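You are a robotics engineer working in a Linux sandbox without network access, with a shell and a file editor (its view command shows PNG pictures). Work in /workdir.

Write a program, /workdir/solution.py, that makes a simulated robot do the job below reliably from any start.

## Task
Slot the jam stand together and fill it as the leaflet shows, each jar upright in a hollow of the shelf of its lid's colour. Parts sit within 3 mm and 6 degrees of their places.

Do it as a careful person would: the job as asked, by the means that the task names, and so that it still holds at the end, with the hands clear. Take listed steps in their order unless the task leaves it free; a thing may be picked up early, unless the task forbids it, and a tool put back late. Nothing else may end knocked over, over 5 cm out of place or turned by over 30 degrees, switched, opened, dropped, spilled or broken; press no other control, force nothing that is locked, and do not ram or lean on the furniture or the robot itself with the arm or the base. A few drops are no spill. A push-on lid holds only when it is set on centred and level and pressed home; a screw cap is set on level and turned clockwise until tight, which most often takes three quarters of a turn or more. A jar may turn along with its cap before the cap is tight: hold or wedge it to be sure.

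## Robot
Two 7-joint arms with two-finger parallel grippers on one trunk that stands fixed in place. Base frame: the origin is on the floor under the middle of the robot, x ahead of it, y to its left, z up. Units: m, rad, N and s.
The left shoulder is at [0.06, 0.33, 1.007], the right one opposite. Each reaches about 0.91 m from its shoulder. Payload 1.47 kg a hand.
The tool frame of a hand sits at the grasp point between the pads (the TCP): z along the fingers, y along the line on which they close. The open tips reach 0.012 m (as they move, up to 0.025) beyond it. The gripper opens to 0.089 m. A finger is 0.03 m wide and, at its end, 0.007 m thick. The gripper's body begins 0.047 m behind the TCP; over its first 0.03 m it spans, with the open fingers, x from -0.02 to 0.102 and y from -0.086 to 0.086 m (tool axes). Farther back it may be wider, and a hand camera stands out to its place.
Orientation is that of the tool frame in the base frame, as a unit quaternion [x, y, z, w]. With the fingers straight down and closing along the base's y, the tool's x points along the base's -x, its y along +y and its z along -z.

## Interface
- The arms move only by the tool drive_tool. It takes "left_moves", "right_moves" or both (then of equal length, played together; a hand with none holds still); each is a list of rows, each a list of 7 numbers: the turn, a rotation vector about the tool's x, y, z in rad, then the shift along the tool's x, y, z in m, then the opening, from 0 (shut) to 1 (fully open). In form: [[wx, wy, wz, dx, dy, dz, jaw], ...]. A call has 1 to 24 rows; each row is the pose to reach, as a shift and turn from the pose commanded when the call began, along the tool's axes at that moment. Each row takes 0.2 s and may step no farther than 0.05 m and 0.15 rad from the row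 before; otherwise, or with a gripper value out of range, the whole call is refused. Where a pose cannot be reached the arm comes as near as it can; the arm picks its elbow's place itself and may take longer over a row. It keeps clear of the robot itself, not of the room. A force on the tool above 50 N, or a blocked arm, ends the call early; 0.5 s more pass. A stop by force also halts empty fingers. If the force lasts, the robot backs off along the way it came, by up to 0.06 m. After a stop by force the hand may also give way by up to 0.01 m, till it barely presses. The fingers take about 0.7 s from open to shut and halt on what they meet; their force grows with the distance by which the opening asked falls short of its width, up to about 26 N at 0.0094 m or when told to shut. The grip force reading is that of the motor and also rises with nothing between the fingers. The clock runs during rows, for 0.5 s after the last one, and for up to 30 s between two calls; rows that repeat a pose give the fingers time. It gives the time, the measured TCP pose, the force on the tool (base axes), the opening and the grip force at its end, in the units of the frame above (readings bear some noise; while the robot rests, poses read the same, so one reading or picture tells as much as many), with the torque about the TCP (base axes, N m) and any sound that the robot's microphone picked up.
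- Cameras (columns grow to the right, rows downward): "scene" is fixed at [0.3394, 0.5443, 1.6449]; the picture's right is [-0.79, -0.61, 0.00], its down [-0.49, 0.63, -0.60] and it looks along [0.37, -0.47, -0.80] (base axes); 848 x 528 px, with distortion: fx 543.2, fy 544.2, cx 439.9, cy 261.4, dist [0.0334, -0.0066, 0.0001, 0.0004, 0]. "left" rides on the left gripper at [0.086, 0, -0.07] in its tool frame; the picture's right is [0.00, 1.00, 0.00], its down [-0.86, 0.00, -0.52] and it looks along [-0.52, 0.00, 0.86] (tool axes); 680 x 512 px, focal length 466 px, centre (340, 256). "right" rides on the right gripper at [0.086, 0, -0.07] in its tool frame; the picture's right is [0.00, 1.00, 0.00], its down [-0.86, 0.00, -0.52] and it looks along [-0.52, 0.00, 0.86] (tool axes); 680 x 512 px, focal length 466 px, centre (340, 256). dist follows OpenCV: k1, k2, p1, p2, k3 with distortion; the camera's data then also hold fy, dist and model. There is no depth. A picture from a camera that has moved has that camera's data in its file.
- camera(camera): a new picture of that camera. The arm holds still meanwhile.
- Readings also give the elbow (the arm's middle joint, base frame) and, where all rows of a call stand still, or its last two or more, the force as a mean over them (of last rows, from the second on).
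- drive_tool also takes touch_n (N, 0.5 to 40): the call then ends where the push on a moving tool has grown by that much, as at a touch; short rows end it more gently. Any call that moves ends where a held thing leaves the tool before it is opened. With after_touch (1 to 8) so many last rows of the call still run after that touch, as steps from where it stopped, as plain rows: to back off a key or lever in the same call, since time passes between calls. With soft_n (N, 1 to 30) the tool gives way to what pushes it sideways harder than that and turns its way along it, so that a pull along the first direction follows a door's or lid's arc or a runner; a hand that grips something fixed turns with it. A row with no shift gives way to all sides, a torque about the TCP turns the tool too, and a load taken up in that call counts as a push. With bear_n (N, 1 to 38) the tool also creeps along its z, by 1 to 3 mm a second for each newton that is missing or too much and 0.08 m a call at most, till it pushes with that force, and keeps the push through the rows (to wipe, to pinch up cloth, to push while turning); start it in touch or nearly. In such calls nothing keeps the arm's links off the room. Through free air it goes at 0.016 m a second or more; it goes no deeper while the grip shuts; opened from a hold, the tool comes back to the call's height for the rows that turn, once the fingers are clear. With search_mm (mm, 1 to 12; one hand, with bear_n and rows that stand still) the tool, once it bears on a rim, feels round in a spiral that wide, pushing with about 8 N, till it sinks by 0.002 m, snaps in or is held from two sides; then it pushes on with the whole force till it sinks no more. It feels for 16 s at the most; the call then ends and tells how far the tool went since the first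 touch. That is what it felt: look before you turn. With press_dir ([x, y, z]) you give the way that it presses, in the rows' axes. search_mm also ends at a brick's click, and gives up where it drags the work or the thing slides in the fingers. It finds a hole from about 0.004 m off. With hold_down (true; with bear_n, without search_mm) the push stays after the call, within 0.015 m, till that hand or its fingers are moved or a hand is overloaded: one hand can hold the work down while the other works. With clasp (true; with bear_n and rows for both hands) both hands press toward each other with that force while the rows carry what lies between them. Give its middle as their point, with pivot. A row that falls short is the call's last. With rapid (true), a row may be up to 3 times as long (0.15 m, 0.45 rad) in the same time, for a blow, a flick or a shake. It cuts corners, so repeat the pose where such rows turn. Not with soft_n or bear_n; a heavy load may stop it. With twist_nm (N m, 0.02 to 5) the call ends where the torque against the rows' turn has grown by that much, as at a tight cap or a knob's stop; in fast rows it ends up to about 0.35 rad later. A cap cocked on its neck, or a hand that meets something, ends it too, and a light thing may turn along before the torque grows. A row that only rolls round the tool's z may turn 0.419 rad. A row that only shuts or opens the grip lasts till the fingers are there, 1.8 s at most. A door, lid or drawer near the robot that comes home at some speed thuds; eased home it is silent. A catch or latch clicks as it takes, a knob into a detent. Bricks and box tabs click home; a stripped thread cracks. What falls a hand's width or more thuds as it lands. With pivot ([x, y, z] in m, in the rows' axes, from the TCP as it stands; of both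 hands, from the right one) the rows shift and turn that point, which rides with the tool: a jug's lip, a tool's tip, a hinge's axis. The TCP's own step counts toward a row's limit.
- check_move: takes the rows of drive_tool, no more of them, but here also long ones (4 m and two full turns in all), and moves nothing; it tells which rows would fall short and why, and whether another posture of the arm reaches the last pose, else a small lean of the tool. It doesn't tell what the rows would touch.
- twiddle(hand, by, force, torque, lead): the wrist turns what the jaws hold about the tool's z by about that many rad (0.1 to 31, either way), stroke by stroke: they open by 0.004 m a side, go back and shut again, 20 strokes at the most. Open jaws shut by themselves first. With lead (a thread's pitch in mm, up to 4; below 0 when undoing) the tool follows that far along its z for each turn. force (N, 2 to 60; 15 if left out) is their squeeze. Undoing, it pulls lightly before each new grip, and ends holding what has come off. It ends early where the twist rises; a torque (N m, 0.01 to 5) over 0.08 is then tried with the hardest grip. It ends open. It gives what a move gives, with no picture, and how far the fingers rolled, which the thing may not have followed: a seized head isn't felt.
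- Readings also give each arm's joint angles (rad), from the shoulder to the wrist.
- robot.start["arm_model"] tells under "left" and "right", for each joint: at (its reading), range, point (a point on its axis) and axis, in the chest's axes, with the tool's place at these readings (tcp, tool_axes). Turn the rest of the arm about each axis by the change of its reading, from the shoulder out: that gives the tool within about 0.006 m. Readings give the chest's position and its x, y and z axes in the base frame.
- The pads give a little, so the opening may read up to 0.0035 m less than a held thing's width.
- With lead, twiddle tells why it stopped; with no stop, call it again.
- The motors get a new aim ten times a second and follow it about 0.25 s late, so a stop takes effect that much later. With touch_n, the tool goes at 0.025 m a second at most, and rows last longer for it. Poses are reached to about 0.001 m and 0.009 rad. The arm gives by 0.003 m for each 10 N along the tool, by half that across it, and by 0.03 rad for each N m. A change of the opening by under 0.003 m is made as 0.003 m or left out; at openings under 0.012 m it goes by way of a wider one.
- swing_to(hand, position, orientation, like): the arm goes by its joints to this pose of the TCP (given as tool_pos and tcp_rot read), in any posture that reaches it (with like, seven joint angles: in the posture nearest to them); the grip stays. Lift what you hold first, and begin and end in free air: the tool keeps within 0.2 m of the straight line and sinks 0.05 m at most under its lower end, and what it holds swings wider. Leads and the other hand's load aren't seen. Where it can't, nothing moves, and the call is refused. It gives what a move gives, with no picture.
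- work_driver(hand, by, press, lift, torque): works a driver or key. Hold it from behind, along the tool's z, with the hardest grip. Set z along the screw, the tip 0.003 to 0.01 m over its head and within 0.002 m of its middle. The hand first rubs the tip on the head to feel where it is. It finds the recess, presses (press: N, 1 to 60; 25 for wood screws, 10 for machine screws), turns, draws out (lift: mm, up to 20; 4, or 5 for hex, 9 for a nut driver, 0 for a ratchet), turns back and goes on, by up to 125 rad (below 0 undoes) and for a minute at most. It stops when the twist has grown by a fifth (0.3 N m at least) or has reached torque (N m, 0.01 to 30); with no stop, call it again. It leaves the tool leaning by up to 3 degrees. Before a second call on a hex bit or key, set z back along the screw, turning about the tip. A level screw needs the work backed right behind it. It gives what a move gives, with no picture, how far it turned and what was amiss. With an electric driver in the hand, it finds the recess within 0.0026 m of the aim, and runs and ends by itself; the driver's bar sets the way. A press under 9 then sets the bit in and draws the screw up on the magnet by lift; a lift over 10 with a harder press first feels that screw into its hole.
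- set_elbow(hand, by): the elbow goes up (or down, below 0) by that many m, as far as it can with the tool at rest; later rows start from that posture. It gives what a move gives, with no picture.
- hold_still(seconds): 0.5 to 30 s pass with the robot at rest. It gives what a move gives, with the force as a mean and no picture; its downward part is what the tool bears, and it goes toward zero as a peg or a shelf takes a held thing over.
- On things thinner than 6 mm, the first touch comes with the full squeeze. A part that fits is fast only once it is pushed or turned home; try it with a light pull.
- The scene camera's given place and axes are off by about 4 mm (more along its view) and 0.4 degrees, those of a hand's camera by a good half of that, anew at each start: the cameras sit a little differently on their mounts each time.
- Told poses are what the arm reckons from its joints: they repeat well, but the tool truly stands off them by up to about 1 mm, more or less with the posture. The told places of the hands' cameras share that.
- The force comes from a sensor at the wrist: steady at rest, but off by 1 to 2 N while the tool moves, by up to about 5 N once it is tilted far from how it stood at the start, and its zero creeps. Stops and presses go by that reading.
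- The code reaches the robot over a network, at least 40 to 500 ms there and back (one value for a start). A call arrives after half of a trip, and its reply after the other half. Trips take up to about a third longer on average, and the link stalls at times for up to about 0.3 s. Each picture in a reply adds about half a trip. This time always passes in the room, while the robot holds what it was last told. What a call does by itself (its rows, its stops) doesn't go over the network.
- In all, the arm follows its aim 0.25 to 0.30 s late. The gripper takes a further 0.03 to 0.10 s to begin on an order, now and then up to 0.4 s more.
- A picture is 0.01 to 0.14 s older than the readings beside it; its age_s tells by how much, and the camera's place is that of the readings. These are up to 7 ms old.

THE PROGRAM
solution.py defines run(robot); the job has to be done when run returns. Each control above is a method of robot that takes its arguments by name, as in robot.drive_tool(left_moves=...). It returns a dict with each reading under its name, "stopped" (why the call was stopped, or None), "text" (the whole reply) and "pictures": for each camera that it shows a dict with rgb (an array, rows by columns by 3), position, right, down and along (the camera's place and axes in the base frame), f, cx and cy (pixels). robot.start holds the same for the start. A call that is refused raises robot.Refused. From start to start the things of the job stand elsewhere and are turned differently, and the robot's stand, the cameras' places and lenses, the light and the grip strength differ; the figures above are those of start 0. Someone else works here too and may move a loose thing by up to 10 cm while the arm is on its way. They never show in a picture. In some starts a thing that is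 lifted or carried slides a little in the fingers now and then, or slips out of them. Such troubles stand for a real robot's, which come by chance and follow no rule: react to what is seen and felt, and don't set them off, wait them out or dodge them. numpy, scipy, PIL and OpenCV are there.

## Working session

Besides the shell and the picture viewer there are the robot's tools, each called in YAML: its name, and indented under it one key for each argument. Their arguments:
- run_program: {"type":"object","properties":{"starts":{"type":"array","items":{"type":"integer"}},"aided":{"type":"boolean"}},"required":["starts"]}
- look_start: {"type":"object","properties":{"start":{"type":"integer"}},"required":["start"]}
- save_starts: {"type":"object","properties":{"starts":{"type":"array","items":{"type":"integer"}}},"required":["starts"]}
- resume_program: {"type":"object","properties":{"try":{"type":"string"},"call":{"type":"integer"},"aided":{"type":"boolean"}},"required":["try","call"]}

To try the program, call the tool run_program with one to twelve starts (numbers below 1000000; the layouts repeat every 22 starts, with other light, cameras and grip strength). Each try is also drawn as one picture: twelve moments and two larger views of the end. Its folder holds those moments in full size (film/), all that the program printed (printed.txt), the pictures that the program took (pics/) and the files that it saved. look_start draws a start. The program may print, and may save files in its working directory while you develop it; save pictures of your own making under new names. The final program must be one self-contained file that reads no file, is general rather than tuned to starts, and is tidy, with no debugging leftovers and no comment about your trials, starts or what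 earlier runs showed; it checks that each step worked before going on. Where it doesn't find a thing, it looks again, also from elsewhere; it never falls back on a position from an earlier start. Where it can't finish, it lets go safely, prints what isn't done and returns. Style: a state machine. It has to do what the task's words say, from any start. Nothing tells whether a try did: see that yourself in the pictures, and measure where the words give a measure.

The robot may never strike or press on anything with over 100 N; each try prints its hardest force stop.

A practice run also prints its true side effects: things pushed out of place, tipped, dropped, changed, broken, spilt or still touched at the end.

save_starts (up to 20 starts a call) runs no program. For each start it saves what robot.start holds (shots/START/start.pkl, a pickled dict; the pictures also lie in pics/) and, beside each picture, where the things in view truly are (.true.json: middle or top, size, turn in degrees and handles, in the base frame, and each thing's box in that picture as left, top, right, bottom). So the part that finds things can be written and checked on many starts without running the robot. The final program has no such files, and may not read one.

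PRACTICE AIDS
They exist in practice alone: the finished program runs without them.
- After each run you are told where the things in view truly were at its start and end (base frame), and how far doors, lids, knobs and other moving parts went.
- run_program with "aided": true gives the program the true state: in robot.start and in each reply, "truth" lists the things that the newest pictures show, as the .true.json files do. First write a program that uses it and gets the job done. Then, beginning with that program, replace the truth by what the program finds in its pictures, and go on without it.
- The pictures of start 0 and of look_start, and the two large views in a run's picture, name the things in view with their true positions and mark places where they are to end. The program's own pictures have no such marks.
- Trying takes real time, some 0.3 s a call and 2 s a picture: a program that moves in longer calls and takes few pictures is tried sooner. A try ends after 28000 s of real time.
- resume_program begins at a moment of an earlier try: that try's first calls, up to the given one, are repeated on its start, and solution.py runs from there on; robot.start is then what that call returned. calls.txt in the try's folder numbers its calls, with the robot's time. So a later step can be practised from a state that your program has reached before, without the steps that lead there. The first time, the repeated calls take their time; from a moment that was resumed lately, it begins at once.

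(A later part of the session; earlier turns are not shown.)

```bash
cd /workdir && cat src/c_vision.py src/d_plan.py
```

```text
# ---------------------------------------------------------------- pictures and edge fitting

class View:
    """One picture with its camera; `mount` corrects the told camera pose."""

    def __init__(self, picture, mount=np.eye(4), screens=NOTHING):
        u, _, vt = np.linalg.svd(np.array([picture[k] for k in ("right", "down", "along")]).T)
        self.told = pose(picture["position"], u @ vt)
        self.mount = mount
        self.screens = screens
        self.focal = np.array([picture["f"], picture.get("fy", picture["f"])])
        self.middle = np.array([picture["cx"], picture["cy"]]) - 0.5
        self.radial = picture.get("dist", (0.0, 0.0))[:2]
        self.rgb = np.asarray(picture["rgb"], np.float32)
        self.image = np.log(cv2.GaussianBlur(self.rgb, (0, 0), 0.7) + 30)

    @property
    def camera(self):
        return self.told @ self.mount

    @property
    def eye(self):
        return self.camera[:3, 3]

    def screened(self, boxes):
        self.screens = Boxes.join([self.screens, boxes])
        return self

    def project(self, points):
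        local = apply(inverse(self.camera), points)
        flat = np.where(local[..., 2:] > 0.01, local[..., :2] / np.maximum(local[..., 2:], 0.01), 2.0)
        r2 = np.minimum((flat ** 2).sum(-1, keepdims=True), 1.5)
        return self.middle + self.focal * flat * (1 + self.radial[0] * r2 + self.radial[1] * r2 ** 2)

    def holds(self, pixels, border=4):
        return ((pixels > border) & (pixels < np.array(self.rgb.shape[1::-1]) - 1 - border)).all(-1)

    def shows(self, points, others=NOTHING):
        seen = self.holds(self.project(points))
        seen[seen] = ~Boxes.join([self.screens, others]).hide(self.eye, points[seen])
        return seen

    def sample(self, pixels):
        grid = pixels.reshape(len(pixels), -1, 2).astype(np.float32)
        values = cv2.remap(self.image, grid, None, cv2.INTER_LINEAR, borderMode=cv2.BORDER_REPLICATE)
        return values.reshape(*pixels.shape[:-1], 3)


def visible_edges(view, shape, T, others):
    """The edges that stand out in the picture: outlines, and creases between two broad faces."""
    edges = shape.edges.at(T)
    sight = view.eye - edges.point
    distance = np.linalg.norm(sight, axis=1, keepdims=True)
    breadth = np.einsum("nki,ni->nk", edges.normals, sight) * edges.widths * view.focal[0] / distance ** 2
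    mirroring = shape.glossy & (breadth.max(1) > 1.4) & (breadth.max(1) < 5)
    keep = (breadth.prod(1) < 0) & ~mirroring | (breadth.min(1) > 5)
    keep &= abs((edges.along * sight / distance).sum(1)) < 0.95
    keep[keep] = view.shows(edges.point[keep], others if shape.convex else Boxes.join([others, shape.boxes.at(T)]))
    return shape.edges.only(keep)


def seek_edges(view, edges, reach):
    """For each edge point: the nearest strong edge in the picture, its normal and its strength."""
    pixels = view.project(edges.point)
    along = view.project(edges.point + edges.along * MM) - pixels
    along /= np.linalg.norm(along, axis=1, keepdims=True)
    normal = np.c_[along[:, 1], -along[:, 0]]
    steps = np.arange(-2 * reach - 3, 2 * reach + 4) / 2
    grid = (pixels[:, None, None] + steps[:, None, None] * normal[:, None, None]
            + np.arange(-2, 3)[:, None] * along[:, None, None])
    profile = np.exp(view.sample(grid)).mean(2)
    rise = (profile[:, 2:] - profile[:, :-2]) / profile.mean((1, 2), keepdims=True)
    slope = np.linalg.norm(rise, axis=2) * (rise.sum(2) * edges.tone[:, None] >= 0)
    before, here, after = slope[:, :-2], slope[:, 1:-1], slope[:, 2:]
    peak = here * ((here >= before) & (here > after))
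    best = np.argmax(peak * np.exp(-(steps[2:-2] / reach) ** 2), 1)
    before, here, after, peak = (a[np.arange(len(best)), best] for a in (before, here, after, peak))
    offset = steps[2:-2][best] + np.clip(0.25 * (after - before) / (2 * here - before - after + 1e-9), -0.3, 0.3)
    return pixels + offset[:, None] * normal, normal, peak ** 2 / (peak ** 2 + 0.04 ** 2)


def spread(tilt, yaw, across, up):
    """Expected errors of a pose as six twists in the base's axes, from degrees and millimetres."""
    return np.diag([tilt * DEG, tilt * DEG, yaw * DEG, across * MM, across * MM, up * MM])


def leverage(view, edges):
    """For each edge point, the level direction in which a shift of the part would show there."""
    across = np.cross(edges.along, edges.point - view.eye)
    return across[:, :2] / np.linalg.norm(across, axis=1, keepdims=True)


def firmness(view, shape, T, others):
    """How many visible edge points hold a shape in the level direction in which the fewest do."""
    pulls = leverage(view, visible_edges(view, shape, T, others).at(T))
    return np.linalg.eigvalsh(pulls.T @ pulls)[0]


@dataclass
class Fit:
    """A measured pose, the share of its `count` edge points that agree, and the weight of its twists."""
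    pose: np.ndarray
    support: float = 0.0
    count: int = 0
    information: np.ndarray = None

    @property
    def evidence(self):
        return self.support * self.count / (self.count + 10)

    @property
    def proof(self):
        """How many more points agree than would by chance."""
        return (self.support - 0.5) * self.count


def fit(views, shape, guess, doubt, others=NOTHING, reaches=(8, 5, 3, 2, 2), draw=np.zeros(6)):
    """Lay a shape's edges on the pictures, beginning `draw` times the expected errors off the guess."""
    doubt = adjoint(pose(axes=guess[:3, :3].T)) @ doubt
    prior = np.linalg.inv(doubt @ doubt.T)
    T = guess @ from_twist(doubt @ draw)
    for reach in reaches:
        seen = [(view, visible_edges(view, shape, T, others)) for view in views]
        seen = [(view, edges) for view, edges in seen if len(edges.point) >= 12]
        if not seen:
            return Fit(guess)
        found, normal, strength = map(np.concatenate, zip(*(seek_edges(v, edges.at(T), reach) for v, edges in seen)))

        def misfit(P):
            return ((np.concatenate([v.project(apply(P, edges.point)) for v, edges in seen]) - found) * normal).sum(1)

        error = misfit(T)
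        J = np.array([misfit(T @ from_twist(step)) - error for step in np.eye(6) * 1e-5]).T / 1e-5
        for scale in (0.7, 0.45, 0.3, 0.3):
            weight = strength / (1 + (error / (scale * reach + 0.3)) ** 2) ** 2
            information = J.T @ (weight[:, None] * J)
            pull = J.T @ (weight * error) + prior @ twist_of(inverse(guess) @ T)
            T = T @ from_twist(-np.linalg.solve(information + prior, pull))
            error = misfit(T)
    zoom = np.concatenate([v.focal[0] / np.linalg.norm(edges.at(T).point - v.eye, axis=1) for v, edges in seen])
    agree = strength * (abs(error) < np.maximum(1.2, 0.25 * MM * zoom))
    pulls = (np.concatenate([leverage(v, edges.at(T)) for v, edges in seen]) @ polygon(0, 0, 1, 36).T) ** 2
    weakest = ((agree @ pulls + 2) / (pulls.sum(0) + 2)).min()
    return Fit(T, min(agree.mean(), weakest + 0.15), len(found), information)


def bettered(best, others):
    """A fit or, as long as it fails to take hold, whichever of the others is clearly better."""
    while best.count and best.support <= 0.78 and (other := next(others, None)):
        if other.support > best.support + max(0.08, 10 / best.count):
            best = other
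    return best


def refit(views, shape, guess, doubt, others, starts=12, reaches=(8, 5, 3, 2, 2)):
    """A fit that starts again from round the guess where it fails to take hold."""
    draws = np.random.default_rng(0).normal(size=(starts, 6))
    return bettered(fit(views, shape, guess, doubt, others, reaches),
                    (fit(views, shape, guess, doubt, others, reaches, draw) for draw in draws))


MOUNT_SPREAD = np.array([0.005, 0.005, 0.005, 3 * MM, 3 * MM, 5 * MM])
ARM_SPREAD = np.array([0.0006, 0.0006, 0.0006, 0.3 * MM, 0.3 * MM, 0.3 * MM])


def calibrate(sightings):
    """The mount that brings one camera's sightings (view, part, fit) of level parts into agreement."""
    views = list(dict.fromkeys(view for view, _, _ in sightings))
    parts = list(dict.fromkeys(part for _, part, _ in sightings))
    spread = np.r_[MOUNT_SPREAD, np.tile(ARM_SPREAD, len(views)), np.ones(3 * len(parts))]
    normal, pull = np.diag(spread ** -2), np.zeros(len(spread))
    for view, part, seen in sightings:
        in_camera = inverse(view.camera) @ seen.pose
        v, p = 6 + 6 * views.index(view), 6 + 6 * len(views) + 3 * parts.index(part)
        J = np.zeros((6, len(spread)))
        J[:, :6] = J[:, v:v + 6] = adjoint(inverse(in_camera))
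        J[2:5, p:p + 3] = -np.eye(3)
        normal += J.T @ seen.information @ J
        pull += J.T @ seen.information @ twist_of(inverse(view.told @ in_camera) @ part.pose)
    return from_twist(np.linalg.solve(normal, pull)[:6])


# ---------------------------------------------------------------- searching a picture

class EdgeMaps:
    """How well pictures, laid flat on planes of some heights, show edges of each direction."""

    def __init__(self, views, area, cell, radius, others):
        self.views, self.cell, self.others = views, cell, others
        self.rim = int(radius / cell) + 2
        ticks = (np.arange(low - self.rim * cell, high + self.rim * cell, cell) for low, high in zip(*area))
        self.xy = np.stack(np.meshgrid(*ticks, indexing="ij"), -1)
        self.planes = {}

    def flatten(self, view, z):
        """Where the plane is seen, the gradient's squares, and the gradient of brightness."""
        points = np.dstack([self.xy, np.full(self.xy.shape[:2], z)])
        pixels = view.project(points).astype(np.float32)
        blur = 0.4 * self.cell * view.focal[0] / max(view.eye[2] - z, 0.05)
        flat = cv2.remap(cv2.GaussianBlur(view.image, (0, 0), blur), pixels, None, cv2.INTER_LINEAR)
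        sparse = points[::3, ::3]
        seen = view.shows(sparse.reshape(-1, 3), self.others).reshape(sparse.shape[:2])
        seen = seen.repeat(3, 0).repeat(3, 1)[:len(flat), :flat.shape[1]] & view.holds(pixels)
        gx, gy = np.gradient(flat, axis=(0, 1))
        squares = np.array([np.einsum("ijc,ijc->ij", a, b) for a, b in ((gx, gx), (gx, gy), (gy, gy))])
        return seen, *(seen * squares / (squares[0] + squares[2] + 0.07 ** 2)), gx.sum(2), gy.sum(2)

    def plane(self, storey):
        """Maps for 16 directions of edges that are brighter on their left, then for 8 of either tone."""
        if storey not in self.planes:
            total, count = np.zeros((16, *self.xy.shape[:2]), np.float32), np.float32(0.3)
            for view in self.views:
                seen, xx, xy, yy, gx, gy = self.flatten(view, storey * self.cell)
                count = count + seen
                for sector, (y, x) in enumerate(np.float32(polygon(0, 0, 1, 16)[:8] * (1, -1))):
                    strength = (x * x * xx + 2 * x * y * xy + y * y * yy) ** 2
                    rising = strength * (x * gx + y * gy > 0)
                    total[sector] += rising
                    total[sector + 8] += strength - rising
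            layers = np.concatenate([total, total[:8] + total[8:]])
            self.planes[storey] = ((layers + 0.1) / count * 255).astype(np.uint8)
        return self.planes[storey]

    def score(self, edges):
        """Mean strength of the edges, for each place of the area that they may be shifted to."""
        sector = np.round(np.arctan2(edges.along[:, 1], edges.along[:, 0]) * 8 / np.pi).astype(int)
        layers = np.where(edges.tone == 0, 16 + sector % 8, (sector + 8 * (edges.tone < 0)) % 16)
        cells = np.round(edges.point / self.cell).astype(int) + (self.rim, self.rim, 0)
        rows, columns = (size - 2 * self.rim for size in self.xy.shape[:2])
        total = np.zeros((rows, columns), np.uint16)
        for (i, j, storey), layer in zip(cells.tolist(), layers.tolist()):
            total += self.plane(storey)[layer, i:i + rows, j:j + columns]
        return total / np.float32(255 * len(cells))


def plan_view(shape, attitude, most=110):
    """A sample of the near-level edges that show from straight above."""
    edges = shape.edges.at(attitude)
    rise = edges.normals[..., 2]
    sharp = (rise.min(1) < 0.1) | (edges.widths.min(1) > MM)
    edges = edges.only((rise.max(1) >= 0.1) & sharp & (abs(edges.along[:, 2]) < 0.8))
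    if not shape.convex:
        edges = edges.only(~shape.boxes.at(attitude).hide(attitude[:3, 3] + 10 * UP, edges.point))
    return edges.only(np.random.default_rng(0).permutation(len(edges.point))[:most])


def search(maps, shape, attitudes, yaws, most):
    """Likeliest poses of a shape that rests in one of the attitudes, turned and shifted on the level."""
    places = maps.xy[maps.rim:-maps.rim, maps.rim:-maps.rim]
    best, choice, trials = np.zeros(places.shape[:2], np.float32), np.zeros(places.shape[:2], int), []
    for attitude in attitudes:
        edges = plan_view(shape, attitude)
        for turning in (level(0, 0, 0, yaw) for yaw in yaws):
            score = maps.score(edges.at(turning))
            choice[score > best] = len(trials)
            best = np.maximum(best, score)
            trials.append(turning @ attitude)
    poses = []
    while len(poses) < most and best.max() > 0.37:
        peak = np.unravel_index(best.argmax(), best.shape)
        poses.append(level(*places[peak], 0) @ trials[choice[peak]])
        best[abs(places - places[peak]).max(2) < 0.017] = 0
    return poses


# ---------------------------------------------------------------- grasps

@dataclass(eq=False)
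class Grasp:
    tool: np.ndarray        # the TCP in the part's frame
    opening: float          # to come down and to let go
    width: float            # what the shut gripper should read
    cost: float
    in_hollow: bool = False


def waterline(depth, lean):
    """How far ahead of its lowest corner, and how far behind it, a dipped pad passes through a top face."""
    return min(30 * np.cos(lean), depth / max(np.tan(lean), 1e-3)), depth * np.tan(lean)


def dipped(x, y, depth, width, heading, lean):
    """The TCP at which the pads dip `depth` under a top face, evenly about x, y (millimetres)."""
    axes, way = hand_down(heading, lean), np.copysign(1, lean)
    ahead, behind = waterline(depth, abs(lean))
    corner = apply(level(x, y, -depth, heading), (way * (behind - ahead) / 2, 0, 0)) * MM
    return pose(corner + axes @ (way * 15 * MM, 0, -tip_reach(width * MM)), axes)


def side_grasps():
    """Across the thickness, best deep down and near the middle; else by the ends of the middle tab."""
    for way, lean, y, depth in itertools.product((-1, 1), (0, 15, 30, 45, 60), (-60, -25, 8, 35, 60), (20, 30, 40)):
        axes = hand_down(way * np.pi / 2, lean * DEG)
        z = max(z for colour, z in STEP_Z.items() if y > STEP_Y[colour] - 31) - depth
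        tool = pose(np.array([0, y, z + 8]) * MM - (tip_reach(9 * MM) - 8 * MM) * axes[:, 2], axes)
        if z > 15 and hand_boxes(20 * MM).at(tool).clearance(SIDE.boxes) > 5 * MM:
            cost = ((y - 10) / 60) ** 2 + ((lean - 20) / 60) ** 2 + (40 - depth) / 60 + 0.1 * (way > 0)
            yield Grasp(tool, 20 * MM, 9 * MM, cost)
    for heading, lean in itertools.product((0, np.pi), np.array([15, 30, 45]) * DEG):
        axes = hand_down(heading, lean)
        tips = (STEP_Z["orange"] + 1.2 + 4.5 * np.tan(lean)) * MM * UP
        yield Grasp(pose(tips - tip_reach(22 * MM) * axes[:, 2], axes), 30 * MM, 22 * MM, 0.8 + lean ** 2)


def fallen_side_grasps():
    """From either face: by the top step, aslant so that it can be stood up, or from edge to edge."""
    for way in (-1, 1):
        face = pose((way * 4.5 * MM, 0, 0), np.array([(0, 0, 1), (0, -way, 0), (way, 0, 0)]).T)
        for heading, lean in ((np.pi, 60), (np.pi, 45), (np.pi, 30), (np.pi, 15), (0, -25), (0, -15)):
            tool = face @ dipped(82 if lean != 60 else 84, -way * 61, 7, 61, heading, lean * DEG)
            yield Grasp(tool, 69 * MM, 61 * MM, 1.5 + ((45 - abs(lean)) / 40) ** 2)
        for heading, lean in itertools.product((-np.pi / 2, np.pi / 2), np.array([0, 20, 40]) * DEG):
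            for z, y, width, cost in ((40, 0, 80, 1.0), (32.5, -28, 65, 1.3), (20, -61, 64, 2.0)):
                tool = face @ dipped(z, -way * y, 7, width, heading, lean)
                if pad_boxes((width + 8) * MM).at(tool).clearance(SIDE.boxes) > MM:
                    yield Grasp(tool, (width + 8) * MM, width * MM, cost + lean ** 2)


def shelf_grasps():
    """Across the width; else by the wall in front of a hollow, or, least firmly, from one hollow to another."""
    for heading, lean in itertools.product((0, np.pi), np.array([0, 20, 30, 42, 55]) * DEG):
        for x in (-58, -29, 0, 29, 58):
            yield Grasp(dipped(x, 0, 8.5, 58, heading, lean), 70 * MM, 58 * MM, (x / 70) ** 2 + 0.5 * lean ** 2)
        wall = 10 if lean else 16
        pinches = [(x, wall / 2 - 29, wall, heading, 0.3 + 1.2 * lean + (x / 40) ** 2) for x in HOLLOW_X]
        spans = [(0, 79, 3 + lean)] if lean else [(-29, 31.5, 0.6), (29, 31.5, 0.6)]
        pinches += [(x, 0, width, heading + np.pi / 2, cost) for x, width, cost in spans]
        for x, y, width, way, cost in pinches:
            yield Grasp(dipped(x, y, 5.2, width, way, lean), min(width + 12, 86) * MM, width * MM, cost, True)


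def fallen_shelf_grasps():
    """Across the width from underneath, across the thickness from a long edge, or from corner to corner."""
    ways = [(180, 5, 8.5, 58, 0), (-90, 29, 20, 10, 0.5), *((roll, -3, 8.5, 58, 3) for roll in (-20, 20, 160, 200))]
    for roll, top, depth, width, cost in ways:
        face = pose(-SHELF_THICKNESS / 2 * MM * UP, turn((roll * DEG, 0, 0))) @ pose(top * MM * UP)
        for x, heading, lean in itertools.product((-70, -30, 30, 70), (0, np.pi), np.array([0, 25, 45]) * DEG):
            yield Grasp(face @ dipped(x, 0, depth, width, heading, lean), (width + 12) * MM, width * MM,
                        cost + (x / 70) ** 2 + 0.5 * lean ** 2)


def round_jar(depth, lean, beyond):
    """The TCP with the tips that far beyond the point of a jar's axis at a depth (millimetres, degrees)."""
    axes = hand_down(0, lean * DEG)
    return pose(-depth * MM * UP - (tip_reach(38 * MM) - beyond * MM) * axes[:, 2], axes)


def jar_grasps():
    """By the lid; a fallen jar from any side or from end to end, in a tight spot with the very tips."""
    for lean in (10, 20, 30, 40, 50):
        yield Grasp(round_jar(12, lean, 12), 47 * MM, 37.5 * MM, ((lean - 20) / 50) ** 2)
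    for depth, lean in itertools.product((6, 20, 33), range(-160, 181, 20)):
        if 8 < depth + 6 * np.cos(lean * DEG) < 30 or 60 < abs(lean) < 120:
            yield Grasp(round_jar(depth, lean, 6), 47 * MM, 37.5 * MM, 2)
    for depth, lean in itertools.product((2, 21, 41), (75, 90, 105)):
        yield Grasp(round_jar(depth, lean, 3), 43 * MM, 37.5 * MM, 4)
    for roll in (-np.pi / 2, np.pi / 2):
        yield Grasp(round_jar(JAR_HEIGHT / 2, 90, 4) @ level(0, 0, 0, roll), 51 * MM, JAR_HEIGHT * MM, 2.5)


GRASPS = {SIDE: [*side_grasps(), *fallen_side_grasps()], SHELF: [*shelf_grasps(), *fallen_shelf_grasps()],
          JAR: list(jar_grasps())}
SYMMETRY = {FOOT: 1, SIDE: 1, SHELF: 2, JAR: 24}


@dataclass(eq=False)
class Push:
    """A way to move one spot of a seated part with the shut fingers; all in the part's frame."""
    spot: np.ndarray
    way: np.ndarray
    tools: list             # TCP poses that stand off by PUSH_GAP
    slack: float            # how far off the spot may be left


PUSH_GAP = 3 * MM


def pushes(tops, sunk, half_length):
    """Down on the top spots, and sideways level with the first; at the ends or in the hollows (millimetres)."""
    def tools(x, y, z, depth, headings):
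        return [level(0, 0, z * MM) @ dipped(x, y, depth, 0, heading * DEG, lean * DEG)
                for heading in headings for lean in (0, 20, 40)]

    off = PUSH_GAP / MM
    for x, y, z in tops:
        down = tools(x, y, z + sunk + off, sunk, range(0, 360, 45))
        down += tools(np.copysign(half_length, x), y, z + 0.5 + off, 0.5, (-90, 90)) if x else []
        yield Push(np.array([x, y, z]) * MM, -UP, down, 1.2 * MM)
    _, y, z = tops[0]
    for way in (-1, 1):
        sideways = tools(-way * (half_length + 7 + off), y, z, 5.5, (-90, 90))
        sideways += [dipped(x + way * (18.7 - off - sum(waterline(4.5, lean)) / 2), y, 4.5, 0, np.pi * (way > 0), lean)
                     for x, _, _ in tops for lean in (20 * DEG, 35 * DEG) if x]
        yield Push(np.array([0, y, z]) * MM, np.array([way, 0, 0]), sideways, 1.5 * MM)


PUSHES = {SIDE: list(pushes([(0, STEP_Y[c], STEP_Z[c] + STEM + CROWN) for c in ("purple", "red")], 0.5, 4.5)),
          SHELF: list(pushes([(x, 0, 0) for x in HOLLOW_X[::2]], HOLLOW_DEPTH, 110))}


def skew(tool):
    """How far a pushing hand is from standing upright and square to the part."""
    return 1 + tool[2, 2] + abs(tool[0, 1] * tool[1, 1])


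def way_out(tool):
    """The steepest direction along the pads: the way to come and go without brushing what they grip."""
    way = UP - tool[2, 1] * tool[:3, 1]
    return way / np.linalg.norm(way)


def effort(kinematics, tool, opening, obstacles):
    """How hard and how tight it is to come down to a tool pose; infinite where it can't be done."""
    if tool[2, 2] > -0.2 or abs(wrap(heading_of(tool) - kinematics.bearing(tool[:3, 3]))) > 2.6:
        return np.inf
    low, high = kinematics.best(tool), kinematics.best(moved(tool, 0.025 * UP))
    if low is None or high is None:
        return np.inf
    strain, _, elbow, wrist = low
    hand = gripper_boxes(opening)
    room = min(hand.at(moved(tool, rise * way_out(tool))).clearance(obstacles, 8 * MM) for rise in (0, 0.025, 0.06))
    arm = Boxes.join([rod(elbow, wrist, 0.05), rod(wrist, apply(tool, (0, 0, -0.2)), 0.05)])
    if room < 0.8 * MM or arm.clearance(obstacles) < 5 * MM:
        return np.inf
    return max(strain, high[0]) + 1.5 * MM / room + 2 * tool[2, 1] ** 2


def ways_round(T, count):
    return [T @ level(0, 0, 0, 2 * np.pi * k / count) for k in range(count)]


def easiest(kinematics, shape, T, grasp, obstacles):
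    """(effort, pose) for the easiest of the ways round in which a shape can be taken to lie at T."""
    ways = ways_round(T, SYMMETRY[shape])
    return min(((effort(kinematics, P @ grasp.tool, grasp.opening, obstacles), P) for P in ways),
               key=lambda way: way[0])


SWING_HEIGHT = 1.1
STAND_BACK = 0.11


def backed(tool, distance):
    return tool @ pose((0, 0, -distance))


def leave_room(grasps, way):
    """Whether two hands can hold a part at once, the second that way round, and each can draw back from it."""
    a, b = (gripper_boxes(grasp.opening) for grasp in grasps)
    return all(a.at(backed(grasps[0].tool, p)).clearance(b.at(way @ backed(grasps[1].tool, q))) > 7 * MM
               for p, q in ((0, 0), (0.03, 0), (0, 0.03), (0.07, 0), (0, 0.07)))


def meeting(arms, tools, place):
    """(strain, pose) for a part that two arms hold over a place, from their own sides, by tools in its frame."""
    across = UP[[0, 2, 1]] * np.sign(arms[1].shoulder[1])
    facing = Rotation.align_vectors([across], [tools[0][:3, 2] - tools[1][:3, 2]])[0].as_matrix()
    best = np.inf, None
    for roll in np.arange(0, 360, 15) * DEG:
        T = pose((*place, SWING_HEIGHT + 0.06), turn(roll * across) @ facing) @ pose(-(tools[0] + tools[1])[:3, 3] / 2)
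        stops = [(arm, T @ backed(tool, back)) for arm, tool in zip(arms, tools) for back in (0, STAND_BACK)]
        postures = [arm.best(stop) if stop[2, 3] > SWING_HEIGHT else None for arm, stop in stops]
        if all(postures):
            best = min(best, (sum(posture[0] for posture in postures) / 2, T), key=lambda way: way[0])
    return best


# ---------------------------------------------------------------- routes

def route(kinematics, start, goal, body, obstacles, room):
    """Poses that lead up, across and down, as low as leaves the body room; the wrist never winds up."""
    ends = start, goal
    away = [wrap(heading_of(T) - kinematics.bearing(T[:3, 3])) for T in ends]
    leans = [pose(axes=turn(-heading_of(T) * UP) @ T[:3, :3]) for T in ends]

    def on_the_way(share, z):
        place = np.append(start[:2, 3] + share * (goal[:2, 3] - start[:2, 3]), z)
        heading = kinematics.bearing(place) + away[0] + share * (away[1] - away[0])
        return kinematics.within_reach(level(*place, heading) @ blend(*leans, share))

    count = 2 + int(np.linalg.norm(goal[:2, 3] - start[:2, 3]) / 0.02 + abs(away[1] - away[0]) / 0.15)
    for height in max(start[2, 3], goal[2, 3]) + np.arange(0, 0.2, 0.015):
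        across = [on_the_way(share, height) for share in np.linspace(0, 1, count)]
        if all(body.at(T).clearance(obstacles, room) >= room for T in across):
            break
    up = [on_the_way(0, z) for z in np.arange(start[2, 3] + 0.02, height, 0.02)]
    down = [on_the_way(1, z) for z in np.arange(height - 0.02, goal[2, 3], -0.02)]
    return [*up, across[0], *across, across[-1], *down, goal]


CAMERA_PLACE = np.array([0.085, 0.0, -0.07])
CAMERA_PITCH = 31 * DEG
CLEAR_OF_TRUNK = 0.19


def viewpoint(kinematics, target, offset, heading, obstacles):
    """A tool pose from which the camera looks at the target, from as near that offset as there is room."""
    bearing = kinematics.bearing(target)
    for back in sorted(np.arange(-0.2, 0.6, 0.04), key=abs):
        sight = offset - apply(level(0, 0, 0, bearing), (back, 0, 0))
        slant = Rotation.from_quat([*np.cross(UP, sight), np.linalg.norm(sight) + sight[2]]).as_matrix()
        axes = slant @ hand_down(bearing + heading, CAMERA_PITCH)
        tool = pose(target + sight - axes @ CAMERA_PLACE, axes)
        posture = tool[0, 3] > CLEAR_OF_TRUNK and kinematics.best(tool)
        if posture and posture[0] < 0.6 and gripper_boxes(FULL_OPENING).at(tool).clearance(obstacles) > 0.02:
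            return tool
    return None
```

```bash
cd /workdir && cat src/e_arm.py src/f_world.py
```

```text
# ---------------------------------------------------------------- one arm

SQUEEZE = 10 * MM
OUTWARD_GIVE = 0.38


class Setback(Exception):
    """A step has not worked out."""


class FellShort(Setback):
    """The arm has not reached a pose in the posture that it came in."""


def require(condition, trouble):
    if not condition:
        raise Setback(trouble)


class Arm:
    """Drives one arm and keeps its readings; `aim` is the pose last commanded, `grip` the width of its load."""

    def __init__(self, robot, hand):
        self.robot, self.hand = robot, hand
        self.kinematics = Kinematics(robot.start["arm_model"][hand], np.array(robot.start["chest position"]))
        side = np.sign(self.kinematics.shoulder[1])
        self.rest = pose((0.33, 0.58 * side, 1.15), hand_down(0.7 * side))
        self.mount, self.calibrated = np.eye(4), False
        self.note(robot.start)
        self.aim, self.opening, self.grip = self.pose, FULL_OPENING, None
        self.first_view = View(robot.start["pictures"][hand])
        self.camera_place = inverse(self.pose) @ self.first_view.told

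    def note(self, reply):
        place, quaternion, self.width, self.joints, self.elbow = (
            reply[f"{self.hand}_{name}"] for name in ("tool_pos", "tcp_rot", "gripper_width", "joint angles", "elbow"))
        self.pose = pose(place, Rotation.from_quat(quaternion).as_matrix())

    def boxes(self):
        """The room that the gripper and the forearm take up."""
        forearm = rod(np.array(self.elbow), apply(self.pose, (0, 0, -WRIST_TO_TCP[2])), 0.07)
        return Boxes.join([gripper_boxes(self.width).grown(3 * MM).at(self.pose), forearm])

    def holding(self):
        return self.grip is not None and abs(self.width - self.grip) < 4 * MM

    def drive(self, waypoints, pace=0.04, **touch):
        """Move through the poses; False if a touch that was asked for has ended the move."""
        path = []
        for A, B in zip([self.aim, *waypoints], waypoints):
            distance, angle = gap(A, B)
            count = int(max(distance / pace, angle / 0.14)) + 1
            path += [blend(A, B, (k + 1) / count) for k in range(count)]
        for first in range(0, len(path), 24):
            leg = path[first:first + 24]
            rows = [[*twist_of(inverse(self.aim) @ T).tolist(), self.opening / FULL_OPENING] for T in leg]
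            try:
                reply = self.robot.drive_tool(**{f"{self.hand}_moves": rows}, **touch)
            except self.robot.Refused as refusal:
                raise Setback(f"the move was refused: {refusal}") from refusal
            self.note(reply)
            passed = (blend(A, B, k / 50) for A, B in zip([self.aim, *leg], leg) for k in range(51))
            self.aim = min(passed, key=self.distance) if reply["stopped"] else leg[-1]
            if self.distance(self.aim) > 8 * MM:
                self.aim = self.pose
                if not reply["stopped"]:
                    raise FellShort("the arm fell short")
            require(self.grip is None or self.holding(), "the part left the fingers")
            if reply["stopped"]:
                require(touch, "the move was stopped")
                return False
        return True

    def distance(self, T):
        return apart(T, self.pose)

    def shift(self, vector, **options):
        return self.drive([moved(self.aim, vector)], **options)

    def push(self, vector, force):
        """Move by the vector with at most that force, making up for what the arm gives."""
        way, goal = vector / np.linalg.norm(vector), self.aim[:3, 3] + vector
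        for _ in range(3):
            short = (goal - self.pose[:3, 3]) @ way
            if short < 0.6 * MM or not self.shift(short * way, pace=3 * MM, touch_n=force):
                return

    def bear_down(self, home, force):
        """Go down to a pose and on till the force is there; as the arm gives outward under it, the aim draws in."""
        way = apply(level(0, 0, 0, self.kinematics.bearing(home[:3, 3])), (-OUTWARD_GIVE, 0, -1))
        self.drive([home, moved(home, (10 + 1.2 * force) * MM * way)], pace=3 * MM, touch_n=force)

    def rise(self, height):
        """Go up by that much, or as far as the arm can."""
        steps = np.linspace(0, height, 2 + int(height / 0.03))[1:] if height > 0 else []
        with contextlib.suppress(Setback):
            self.drive([self.kinematics.within_reach(moved(self.aim, step * UP)) for step in steps])

    def close_on(self, grasp):
        """Shut the fingers; where they don't find the grasp's width, open them again and return False."""
        self.set_opening(max(grasp.width - SQUEEZE, 0.0))
        self.grip = grasp.width
        if not self.holding():
            self.set_opening(grasp.opening)
        return self.holding()

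    def set_opening(self, opening):
        self.opening, self.grip = opening, None
        self.drive([self.aim, self.aim])

    def swing(self, T, joints):
        """Go by the joints to a pose that is given in absolute terms; False if the robot refuses."""
        try:
            self.note(self.robot.swing_to(hand=self.hand, position=T[:3, 3].tolist(), like=list(map(float, joints)),
                                          orientation=Rotation.from_matrix(T[:3, :3]).as_quat().tolist()))
        except self.robot.Refused:
            return False
        self.aim = T if self.distance(T) < 8 * MM else self.pose
        return True

    def is_high(self):
        return self.pose[2, 3] > SWING_HEIGHT - 0.04

    def heave(self):
        """Lift the hand by the shoulder alone, as the arm can in any posture."""
        ways = [[self.kinematics.tool_at(self.joints + way * angle * np.eye(7)[1]) for angle in np.arange(0, 0.6, 0.03)]
                for way in (-1, 1)]
        rising = max(ways, key=lambda poses: poses[1][2, 3])
        self.drive(list(itertools.takewhile(lambda T: T[2, 3] < SWING_HEIGHT + 0.01, rising)))

    def high_above(self, goal):
        return self.kinematics.within_reach(moved(goal, max(SWING_HEIGHT - goal[2, 3], 0) * UP))

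    def swing_over(self, goal):
        """Rise and go by the joints to a high goal, or to high above a low one, in the posture that suits it."""
        above = self.high_above(goal)
        posture = self.kinematics.best(goal) or self.kinematics.best(above)
        self.rise(SWING_HEIGHT - self.aim[2, 3])
        if not self.is_high():
            self.heave()
        return posture and self.is_high() and self.swing(above, posture[1])

    def turn_over(self, goal):
        """Swing over; where the robot refuses, go there in rows that turn the joints evenly."""
        if not self.swing_over(goal):
            posture = self.kinematics.best(self.high_above(goal))
            require(posture, "the place is out of reach")
            self.drive([self.high_above(self.kinematics.tool_at(joints))
                        for joints in np.linspace(self.joints, posture[1], 20)])

    def settle(self):
        """Command the aim anew, so that no error of relative moves remains."""
        self.swing(self.aim, self.joints)

    def twisted(self):
        posture = self.kinematics.best(self.aim)
        return posture is None or abs(posture[1] - self.joints).max() > 1.6

    def outlook(self, tool, picture=None):
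        """The camera's view from a tool pose; without a picture it only tells what would show."""
        view = copy.copy(self.first_view) if picture is None else View(picture)
        if picture is None:
            view.told = tool @ self.camera_place
        view.mount, view.screens = self.mount, gripper_boxes(self.width, camera=False).grown(2 * MM).at(tool)
        return view

    def look(self):
        return self.outlook(self.pose, self.robot.camera(camera=self.hand)["pictures"][self.hand])


# ---------------------------------------------------------------- what is known of the table

TABLE_Z = 0.75
TABLE = Boxes.of([(100, 1500, -1200, 1200, 700, TABLE_Z / MM)])
WORK_AREA = np.array([(0.22, -0.8), (1.0, 0.65)])
KINDS = {FOOT: "foot", SIDE: "side", SHELF: "shelf", JAR: "jar"}
KIT = [(FOOT, None), *((SHELF, colour) for colour in STEP_Y), *2 * [(SIDE, None)],
       *3 * [(JAR, colour) for colour in STEP_Y]]
REST_HEIGHT = {FOOT: 20 * MM, SIDE: 18 * MM, SHELF: 23 * MM, JAR: 47 * MM}
SURE = {FOOT: 0.72, SIDE: 0.68, SHELF: 0.68, JAR: 0.58}
PROOF = {FOOT: 60, SIDE: 65, SHELF: 75, JAR: 40}
LABEL_PROOF = 30
OVERLAP = {FOOT: 6 * MM, SIDE: 6 * MM, SHELF: 6 * MM, JAR: (HOLLOW_DEPTH + 8) * MM}
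DEPTH = {SIDE: TAB * MM, SHELF: (STEM + CROWN) * MM, JAR: HOLLOW_DEPTH * MM}
FACES = {FOOT: [], SIDE: [(0, 90, 0), (0, -90, 0), (0, 0, 0)], SHELF: [(0, 0, 0), (180, 0, 0), (90, 0, 0)],
         JAR: [(0, 0, 0), (180, 0, 0), (90, 0, 0)]}
LOOSE_DOUBT = {FOOT: spread(0.05, 0.2, 1.5, 0.3), SIDE: spread(0.7, 0.3, 0.7, 0.7),
               SHELF: spread(0.5, 0.5, 1.5, 1), JAR: spread(0.5, 0.1, 1.5, 1)}
POSTURE_DOUBT = spread(0.1, 0.2, 2, 0.7)
SWAY = np.diag([0.02 * DEG, 0.5 * DEG, 0.2 * DEG, 0.7 * MM, 0.5 * MM, 0.03 * MM])
HUES = {"red": 4, "orange": 43, "purple": 255}


@dataclass(eq=False)
class Part:
    shape: Shape
    colour: str
    pose: np.ndarray
    held: bool = False

    def __str__(self):
        return " ".join(filter(None, (self.colour, KINDS[self.shape])))


@dataclass(eq=False)
class Seat:
    """A place in the stand, in the foot's frame."""
    shape: Shape
    colour: str
    place: np.ndarray
    part: Part = None


def leaflet_seats():
    """The stand's places in the order of the leaflet."""
    seats = [Seat(SIDE, None, level(x * MM, 0, 0)) for x in (-SLOT_X, SLOT_X)]
    tops = {colour: level(0, y * MM, (STEP_Z[colour] + SHELF_THICKNESS) * MM) for colour, y in STEP_Y.items()}
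    seats += [Seat(SHELF, colour, top) for colour, top in tops.items()]
    seats += [Seat(JAR, colour, top @ level(x * MM, 0, (JAR_HEIGHT - HOLLOW_DEPTH) * MM))
              for colour, top in tops.items() for x in HOLLOW_X]
    return seats


def tint(views, T, ring, z=0, share=1.0):
    """Median colour of the share of some points that is nearest to each camera, or None where they are hidden."""
    points, colours = apply(T, np.c_[ring, np.full(len(ring), z)] * MM), []
    for view in views:
        distance = np.linalg.norm(points - view.eye, axis=1)
        at = view.project(points[view.shows(points) & (distance <= np.quantile(distance, share))]).round().astype(int)
        colours += list(view.rgb[at[:, 1], at[:, 0]])
    return np.median(colours, axis=0) if len(colours) > 5 else None


def shows_label(shape, T):
    return shape is JAR and T[2, 2] > 0.8


def colour_of(views, shape, T):
    """The colour of a shelf or of a jar's lid, or None if it has none of the kit's or lacks its white label."""
    rgb = None
    if shape is SHELF:
        rgb = tint(views, T, np.vstack([polygon(x, 0, 24, 16) for x in HOLLOW_X]))
    elif shows_label(shape, T):
        rgb, label = tint(views, T, polygon(0, 0, 16.8, 40)), tint(views, T, polygon(0, 0, 12.5, 40))
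        if rgb is None or label is None or label.min() < 1.15 * rgb.min():
            return None
    elif shape is JAR:
        rgb = tint(views, T, polygon(0, 0, 19, 40), -5, 0.25)
    if rgb is None:
        return None
    hue, saturation, _ = cv2.cvtColor(np.float32([[rgb]]), cv2.COLOR_RGB2HSV)[0, 0]
    colour = min(HUES, key=lambda name: abs(wrap((hue - HUES[name]) * DEG)))
    return colour if saturation > 0.15 and abs(wrap((hue - HUES[colour]) * DEG)) < 40 * DEG else None


def resting(shape, T=np.eye(4)):
    """T, set level at the height at which the shape is laid out."""
    return level(*T[:2, 3], TABLE_Z + REST_HEIGHT[shape], yaw_of(T))


def laid(shape, face, slope=(0, 0)):
    """A shape on one of its faces, with its middle over the origin and its lowest point level with that."""
    axes = turn((*slope, 0)) @ turn(np.array(face) * DEG)
    points = shape.edges.point @ axes.T
    low, high = points.min(0), points.max(0)
    return pose((*-(low + high)[:2] / 2, -low[2]), axes)


def fallen(shape, face, tilt):
    """Attitudes of a shape that has come down on a face, on top of anything, tilted any way."""
    heights = TABLE_Z + np.arange(0, 0.08 if tilt and shape is not JAR else 0.135, 0.018 if tilt else 0.011)
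    return [moved(laid(shape, face, slope), height * UP)
            for slope in polygon(0, 0, tilt, 12 if tilt else 1) for height in heights]


def yaws_of(shape, face=(0, 0, 0)):
    return np.arange(0, 360, 3 if shape is not JAR else 15 if face[0] % 180 else 360) * DEG


def nearest_way(shape, T, like):
    """T, turned to that one of the shape's equal ways round which is nearest to `like`."""
    step = 2 * np.pi / SYMMETRY[shape] if shape is not JAR else 1e-6
    return T @ level(0, 0, 0, step * np.round(yaw_of(inverse(T) @ like) / step))


def around(place, reach):
    return np.array([place[:2] - reach, place[:2] + reach])


class World:
    """The parts found so far, the stand's seats, and the berths in which the parts were laid out."""

    def __init__(self):
        self.parts, self.berths, self.lost = [], [], []
        self.seats = leaflet_seats()

    @property
    def foot(self):
        return next((part for part in self.parts if part.shape is FOOT), None)

    def stand(self):
        return [self.foot] + [seat.part for seat in self.seats if seat.part]

    def complete(self):
        return all(seat.part for seat in self.seats)

    def missing(self):
        return Counter(KIT) - Counter((part.shape, part.colour) for part in self.parts)

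    def lacks(self, shape):
        return any(wanted is shape for wanted, _ in self.missing())

    def forget(self, part):
        self.parts = [other for other in self.parts if other is not part]
        self.lost.append(part)
        self.fill_seats()

    # -- what is in the way

    def solids(self, *but):
        return Boxes.join([TABLE] + [part.shape.boxes.at(part.pose) for part in self.parts if part not in but])

    def free_berths(self, part):
        """Poses in which a part can be set down: where its like stood or, for a lying jar, turned on the spot."""
        poses = [berth.pose for berth in self.berths if berth.shape is part.shape]
        if part.shape is JAR and abs(part.pose[2, 2]) < 0.1:
            middle = pose(apply(part.pose, -JAR_HEIGHT / 2 * MM * UP))
            poses += [turned @ inverse(middle) @ part.pose for turned in ways_round(middle, 6)[1:]]
        return [T for T in poses if part.shape.boxes.at(moved(T, 5 * MM * UP)).clearance(self.solids(part)) > 2 * MM]

    def outward(self):
        """Level axes along the foot's edges, with x leading away from the robot."""
        return turn(wrap(4 * yaw_of(self.foot.pose)) / 4 * UP) if self.foot else np.eye(3)

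    def backdrop(self):
        """The room beyond the foot that is left to the leaning leaflet."""
        if not self.foot:
            return NOTHING
        beyond = pose((*self.foot.pose[:2, 3], TABLE_Z), self.outward()) @ pose((0.13, 0, 0), turn((0, 35 * DEG, 0)))
        return Boxes.of([(0, 250, -350, 350, 0, 330)]).at(beyond)

    def cover(self, part):
        """All that may hide a part's edges, or crowd them as a tab does its slot's."""
        in_slots = part.shape is SIDE and not part.held and part.pose[2, 2] > 0.98
        slots = Boxes.of([(-20, 20, -85, 85, -18, -0.5)] if in_slots else [])
        others = self.solids(part).at(pose(-MM * UP)).grown(np.array([2, 2, 0]) * MM)
        return Boxes.join([others, slots.at(part.pose)])

    def model(self, first, *others):
        """The shape that parts make together, in the frame of the first, and all that may hide it."""
        if not others:
            return first.shape, self.cover(first)
        placed = [(part.shape, inverse(first.pose) @ part.pose) for part in (first, *others)]
        edges = Edges.join(shape.edges.at(T) for shape, T in placed)
        tabs = Boxes.join(shape.boxes.at(T).grown(3 * MM) for shape, T in placed if shape in (SIDE, JAR))
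        filled = (edges.tone < 0) & tabs.contain(edges.point)
        return (Shape(edges.only(~filled), Boxes.join(shape.boxes.at(T) for shape, T in placed)),
                self.solids(first, *others))

    # -- finding and measuring

    def discover(self, views, shape, guesses, doubt, reaches=(6, 4, 3, 2)):
        """Add the missing parts of a shape that the pictures show near a guess, in a seat or where they were."""
        guesses = guesses + [self.goal(seat) for seat in self.seats if seat.shape is shape and self.is_ready(seat)]
        guesses += [part.pose for part in self.lost if part.shape is shape]

        def fitted(T):
            return fit(views, shape, T, doubt, self.cover(Part(shape, None, T)), reaches)

        fits = [seen for seen in map(fitted, guesses) if seen.support > 0.55]
        fits += [fitted(seen.pose @ SHELF_UNDERSIDE) for seen in fits if shape is SHELF]
        for seen in sorted(fits, key=lambda seen: -seen.proof):
            colour = colour_of(views, shape, seen.pose)
            free = shape.boxes.at(seen.pose).clearance(self.solids(shape is SIDE and self.foot)) > -OVERLAP[shape]
            proof = seen.proof + LABEL_PROOF * shows_label(shape, seen.pose)
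            if seen.support > SURE[shape] and proof > PROOF[shape] and free and (shape, colour) in self.missing():
                self.parts.append(Part(shape, colour, seen.pose))

    def discover_resting(self, views, area, shapes=KINDS, doubt=spread(0.3, 2, 4, 0.5)):
        for shape in filter(self.lacks, shapes):
            maps = EdgeMaps(views, area, 2 * MM, 0.16, NOTHING)
            self.discover(views, shape, search(maps, shape, [resting(shape)], yaws_of(shape), 24), doubt)

    def discover_anyhow(self, views, area):
        for shape in filter(self.lacks, KINDS):
            fine = EdgeMaps(views, area, 2 * MM, 0.05 if shape is JAR else 0.16, NOTHING)
            guesses = search(fine, shape, [resting(shape)], yaws_of(shape), 24)
            maps = fine if shape is JAR else EdgeMaps(views, area, 4 * MM, 0.16, NOTHING)
            for face, tilt in itertools.product(FACES[shape], np.array([0, 10, 20, 32, 45]) * DEG):
                guesses += search(maps, shape, fallen(shape, face, tilt), yaws_of(shape, face), 16)
            self.discover(views, shape, guesses, spread(5, 3, 4, 8), (12, 12, 8, 8, 6, 4, 3, 2))

    def firmness(self, view, parts):
        shape, cover = self.model(*parts)
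        return firmness(view, shape, parts[0].pose, cover)

    def measure(self, views, part, doubt, **options):
        """Refine a part's pose where the pictures show it there; returns the fit."""
        seen = refit(views, part.shape, part.pose, doubt, self.cover(part), **options)
        if seen.support > SURE[part.shape]:
            part.pose = seen.pose
        return seen

    def sees(self, view, part, doubt, **options):
        return self.measure([view], part, doubt, **options).support > SURE[part.shape]

    def find_stand(self, view):
        """The fit of all that is built so far, where it stood or where it has been moved to."""
        shape, cover = self.model(*self.stand())
        doubt = spread(0.05, 1, 3, 0.4)
        seen = refit([view], shape, resting(FOOT, self.foot.pose), doubt, cover)
        if seen.evidence > 0.6 or not seen.count:
            return seen
        maps = EdgeMaps([view], around(self.foot.pose[:3, 3], 0.14), 2 * MM, 0.16, cover)
        places = search(maps, shape, [resting(FOOT)], yaw_of(self.foot.pose) + np.arange(-60, 61, 2) * DEG, 6)
        fits = [fit([view], shape, T, doubt, cover) for T in places]
        return max([seen] + [f for f in fits if f.evidence > 0.7 and f.count > 100], key=lambda f: f.evidence)

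    def locate_stand(self, views):
        """Take the stand to where the pictures show it on average, and make them agree; False if unseen."""
        found = {view: seen.pose for view, seen in zip(views, map(self.find_stand, views)) if seen.evidence > 0.6}
        if found:
            was = self.foot.pose
            now = was @ from_twist(np.mean([twist_of(inverse(was) @ T) for T in found.values()], 0))
            for part in self.stand():
                part.pose = now @ inverse(was) @ part.pose
            for view, T in found.items():
                view.told = now @ inverse(T) @ view.told
        return bool(found)

    def align(self, view, parts, doubt, **options):
        """Correct a view's camera pose by the parts that it shows; False if it doesn't show them."""
        shape, cover = self.model(*parts)
        T = parts[0].pose
        seen = refit([view], shape, T, adjoint(pose(view.eye - T[:3, 3])) @ doubt, cover, **options)
        if seen.evidence > 0.55:
            view.told = T @ inverse(seen.pose) @ view.told
        return seen.evidence > 0.55

    def register(self, views):
        """Take out the arm's errors, which differ by millimetres from one posture to the next."""
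        of_stand = [view for view in views if self.foot and self.firmness(view, self.stand()) > 40]
        self.locate_stand(of_stand)
        for view in views:
            if view not in of_stand and self.parts and self.firmness(view, self.parts) > 100:
                self.align(view, self.parts, POSTURE_DOUBT)

    def measure_foot(self, views):
        """Measure the foot on its own, as the stand on it may sway by several millimetres."""
        fits = [fit(views, FOOT, self.foot.pose @ level(x * MM, 0, 0), LOOSE_DOUBT[FOOT], self.cover(self.foot))
                for x in (0, -4, 4, -8, 8)]
        seen = max(fits, key=lambda seen: seen.support)
        if seen.evidence > 0.6:
            self.foot.pose = seen.pose

    def measure_side(self, views, side):
        """Measure a side that is half hidden, beginning from its slots in the foot and the top shelf."""
        seat = next(seat for seat in self.seats if seat.part is side)
        shelf = next(part for part in self.stand() if part.shape is SHELF)
        sway, _, height = apply(inverse(self.foot.pose), shelf.pose[:3, 3])
        side.pose = self.foot.pose @ seat.place @ pose(axes=turn((0, sway / height, 0)))
        self.measure(views, side, adjoint(pose(axes=side.pose[:3, :3])) @ SWAY, starts=0, reaches=(4, 3, 2, 2))

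    def review(self, views, place):
        """Measure each part near a place that the pictures should show, and forget those that are gone."""
        near = [part for part in self.parts if np.linalg.norm(part.pose[:2, 3] - place[:2]) < 0.2]
        shown = [part for part in near if sum(self.firmness(view, [part]) for view in views) > 20]
        loaded = [bearer.part for seat in self.seats if seat.part for bearer in self.bearers(seat)]
        support = {}
        for aligned in (False, True) if shown else ():
            for view in views if aligned else []:
                self.align(view, shown, spread(0.1, 0.1, 0.4, 0.3), starts=0, reaches=(3, 2, 2))
            for part in sorted(shown, key=lambda part: (part.shape is SIDE, -part.pose[2, 3])):
                if part.shape is FOOT:
                    self.measure_foot(views)
                elif part.shape is SIDE and part in loaded:
                    self.measure_side(views, part)
                else:
                    support[part] = self.measure(views, part, LOOSE_DOUBT[part.shape], starts=6).support
        for part in support:
            if support[part] < 0.5 and part not in loaded:
                self.forget(part)

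    # -- the stand

    def bearers(self, seat):
        """The seats whose parts carry this one's."""
        below = {SIDE: None, SHELF: (SIDE, None), JAR: (SHELF, seat.colour)}[seat.shape]
        return [other for other in self.seats if (other.shape, other.colour) == below]

    def goal(self, seat):
        """Where a seat's part has to go in, as the parts that carry it stand."""
        bearers = self.bearers(seat)
        if seat.shape is SIDE:
            return self.foot.pose @ seat.place
        if seat.shape is JAR:
            shelf = nearest_way(SHELF, bearers[0].part.pose, self.foot.pose)
            return shelf @ inverse(bearers[0].place) @ seat.place
        a, b = (apply(side.part.pose, seat.place[:3, 3]) for side in bearers)
        return level(*(a + b)[:2] / 2, (self.foot.pose @ seat.place)[2, 3], np.arctan2(*(b - a)[1::-1]))

    def is_ready(self, seat):
        return self.foot and all(bearer.part for bearer in self.bearers(seat))

    def sits_in(self, part, seat):
        """Whether all of a part has entered a seat, if not yet gone home; the stand may sway."""
        if (part.shape, part.colour) != (seat.shape, seat.colour) or not self.is_ready(seat):
            return False
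        place = self.goal(seat) if seat.shape is JAR else self.foot.pose @ seat.place
        points = part.shape.edges.point
        off = abs(apply(inverse(nearest_way(part.shape, place, part.pose)) @ part.pose, points) - points).max(0)
        return (off < (14 * MM, 6 * MM, DEPTH[part.shape] - 2 * MM)).all()

    def fill_seats(self):
        for seat in self.seats:
            seat.part = next((part for part in self.parts if self.sits_in(part, seat)), None)

    def next_step(self):
        """The empty seats of the leaflet's first unfinished step, and the loose parts for them."""
        empty = [seat for seat in self.seats if seat.part is None]
        loose = [part for part in self.parts if part not in self.stand()]
        return [[thing for thing in things if (thing.shape, thing.colour) == (empty[0].shape, empty[0].colour)]
                for things in (empty, loose)]

    def faults(self):
        """(distance, seat, push) for each push that the sides, or the shelves on them, need to stand true.

        A sway of the whole stand is taken out at the top shelf.
        """
        filled = [seat for seat in self.seats if seat.part and seat.shape is not JAR]
        for seat in filter(lambda seat: seat.shape is filled[-1].shape, filled):
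            true = inverse(seat.part.pose) @ nearest_way(seat.shape, self.foot.pose @ seat.place, seat.part.pose)
            for push in PUSHES[seat.shape]:
                distance = (apply(true, push.spot) - push.spot) @ push.way
                if distance > push.slack and (push.way[2] or seat.colour in (None, "purple")):
                    yield distance, seat, push
```

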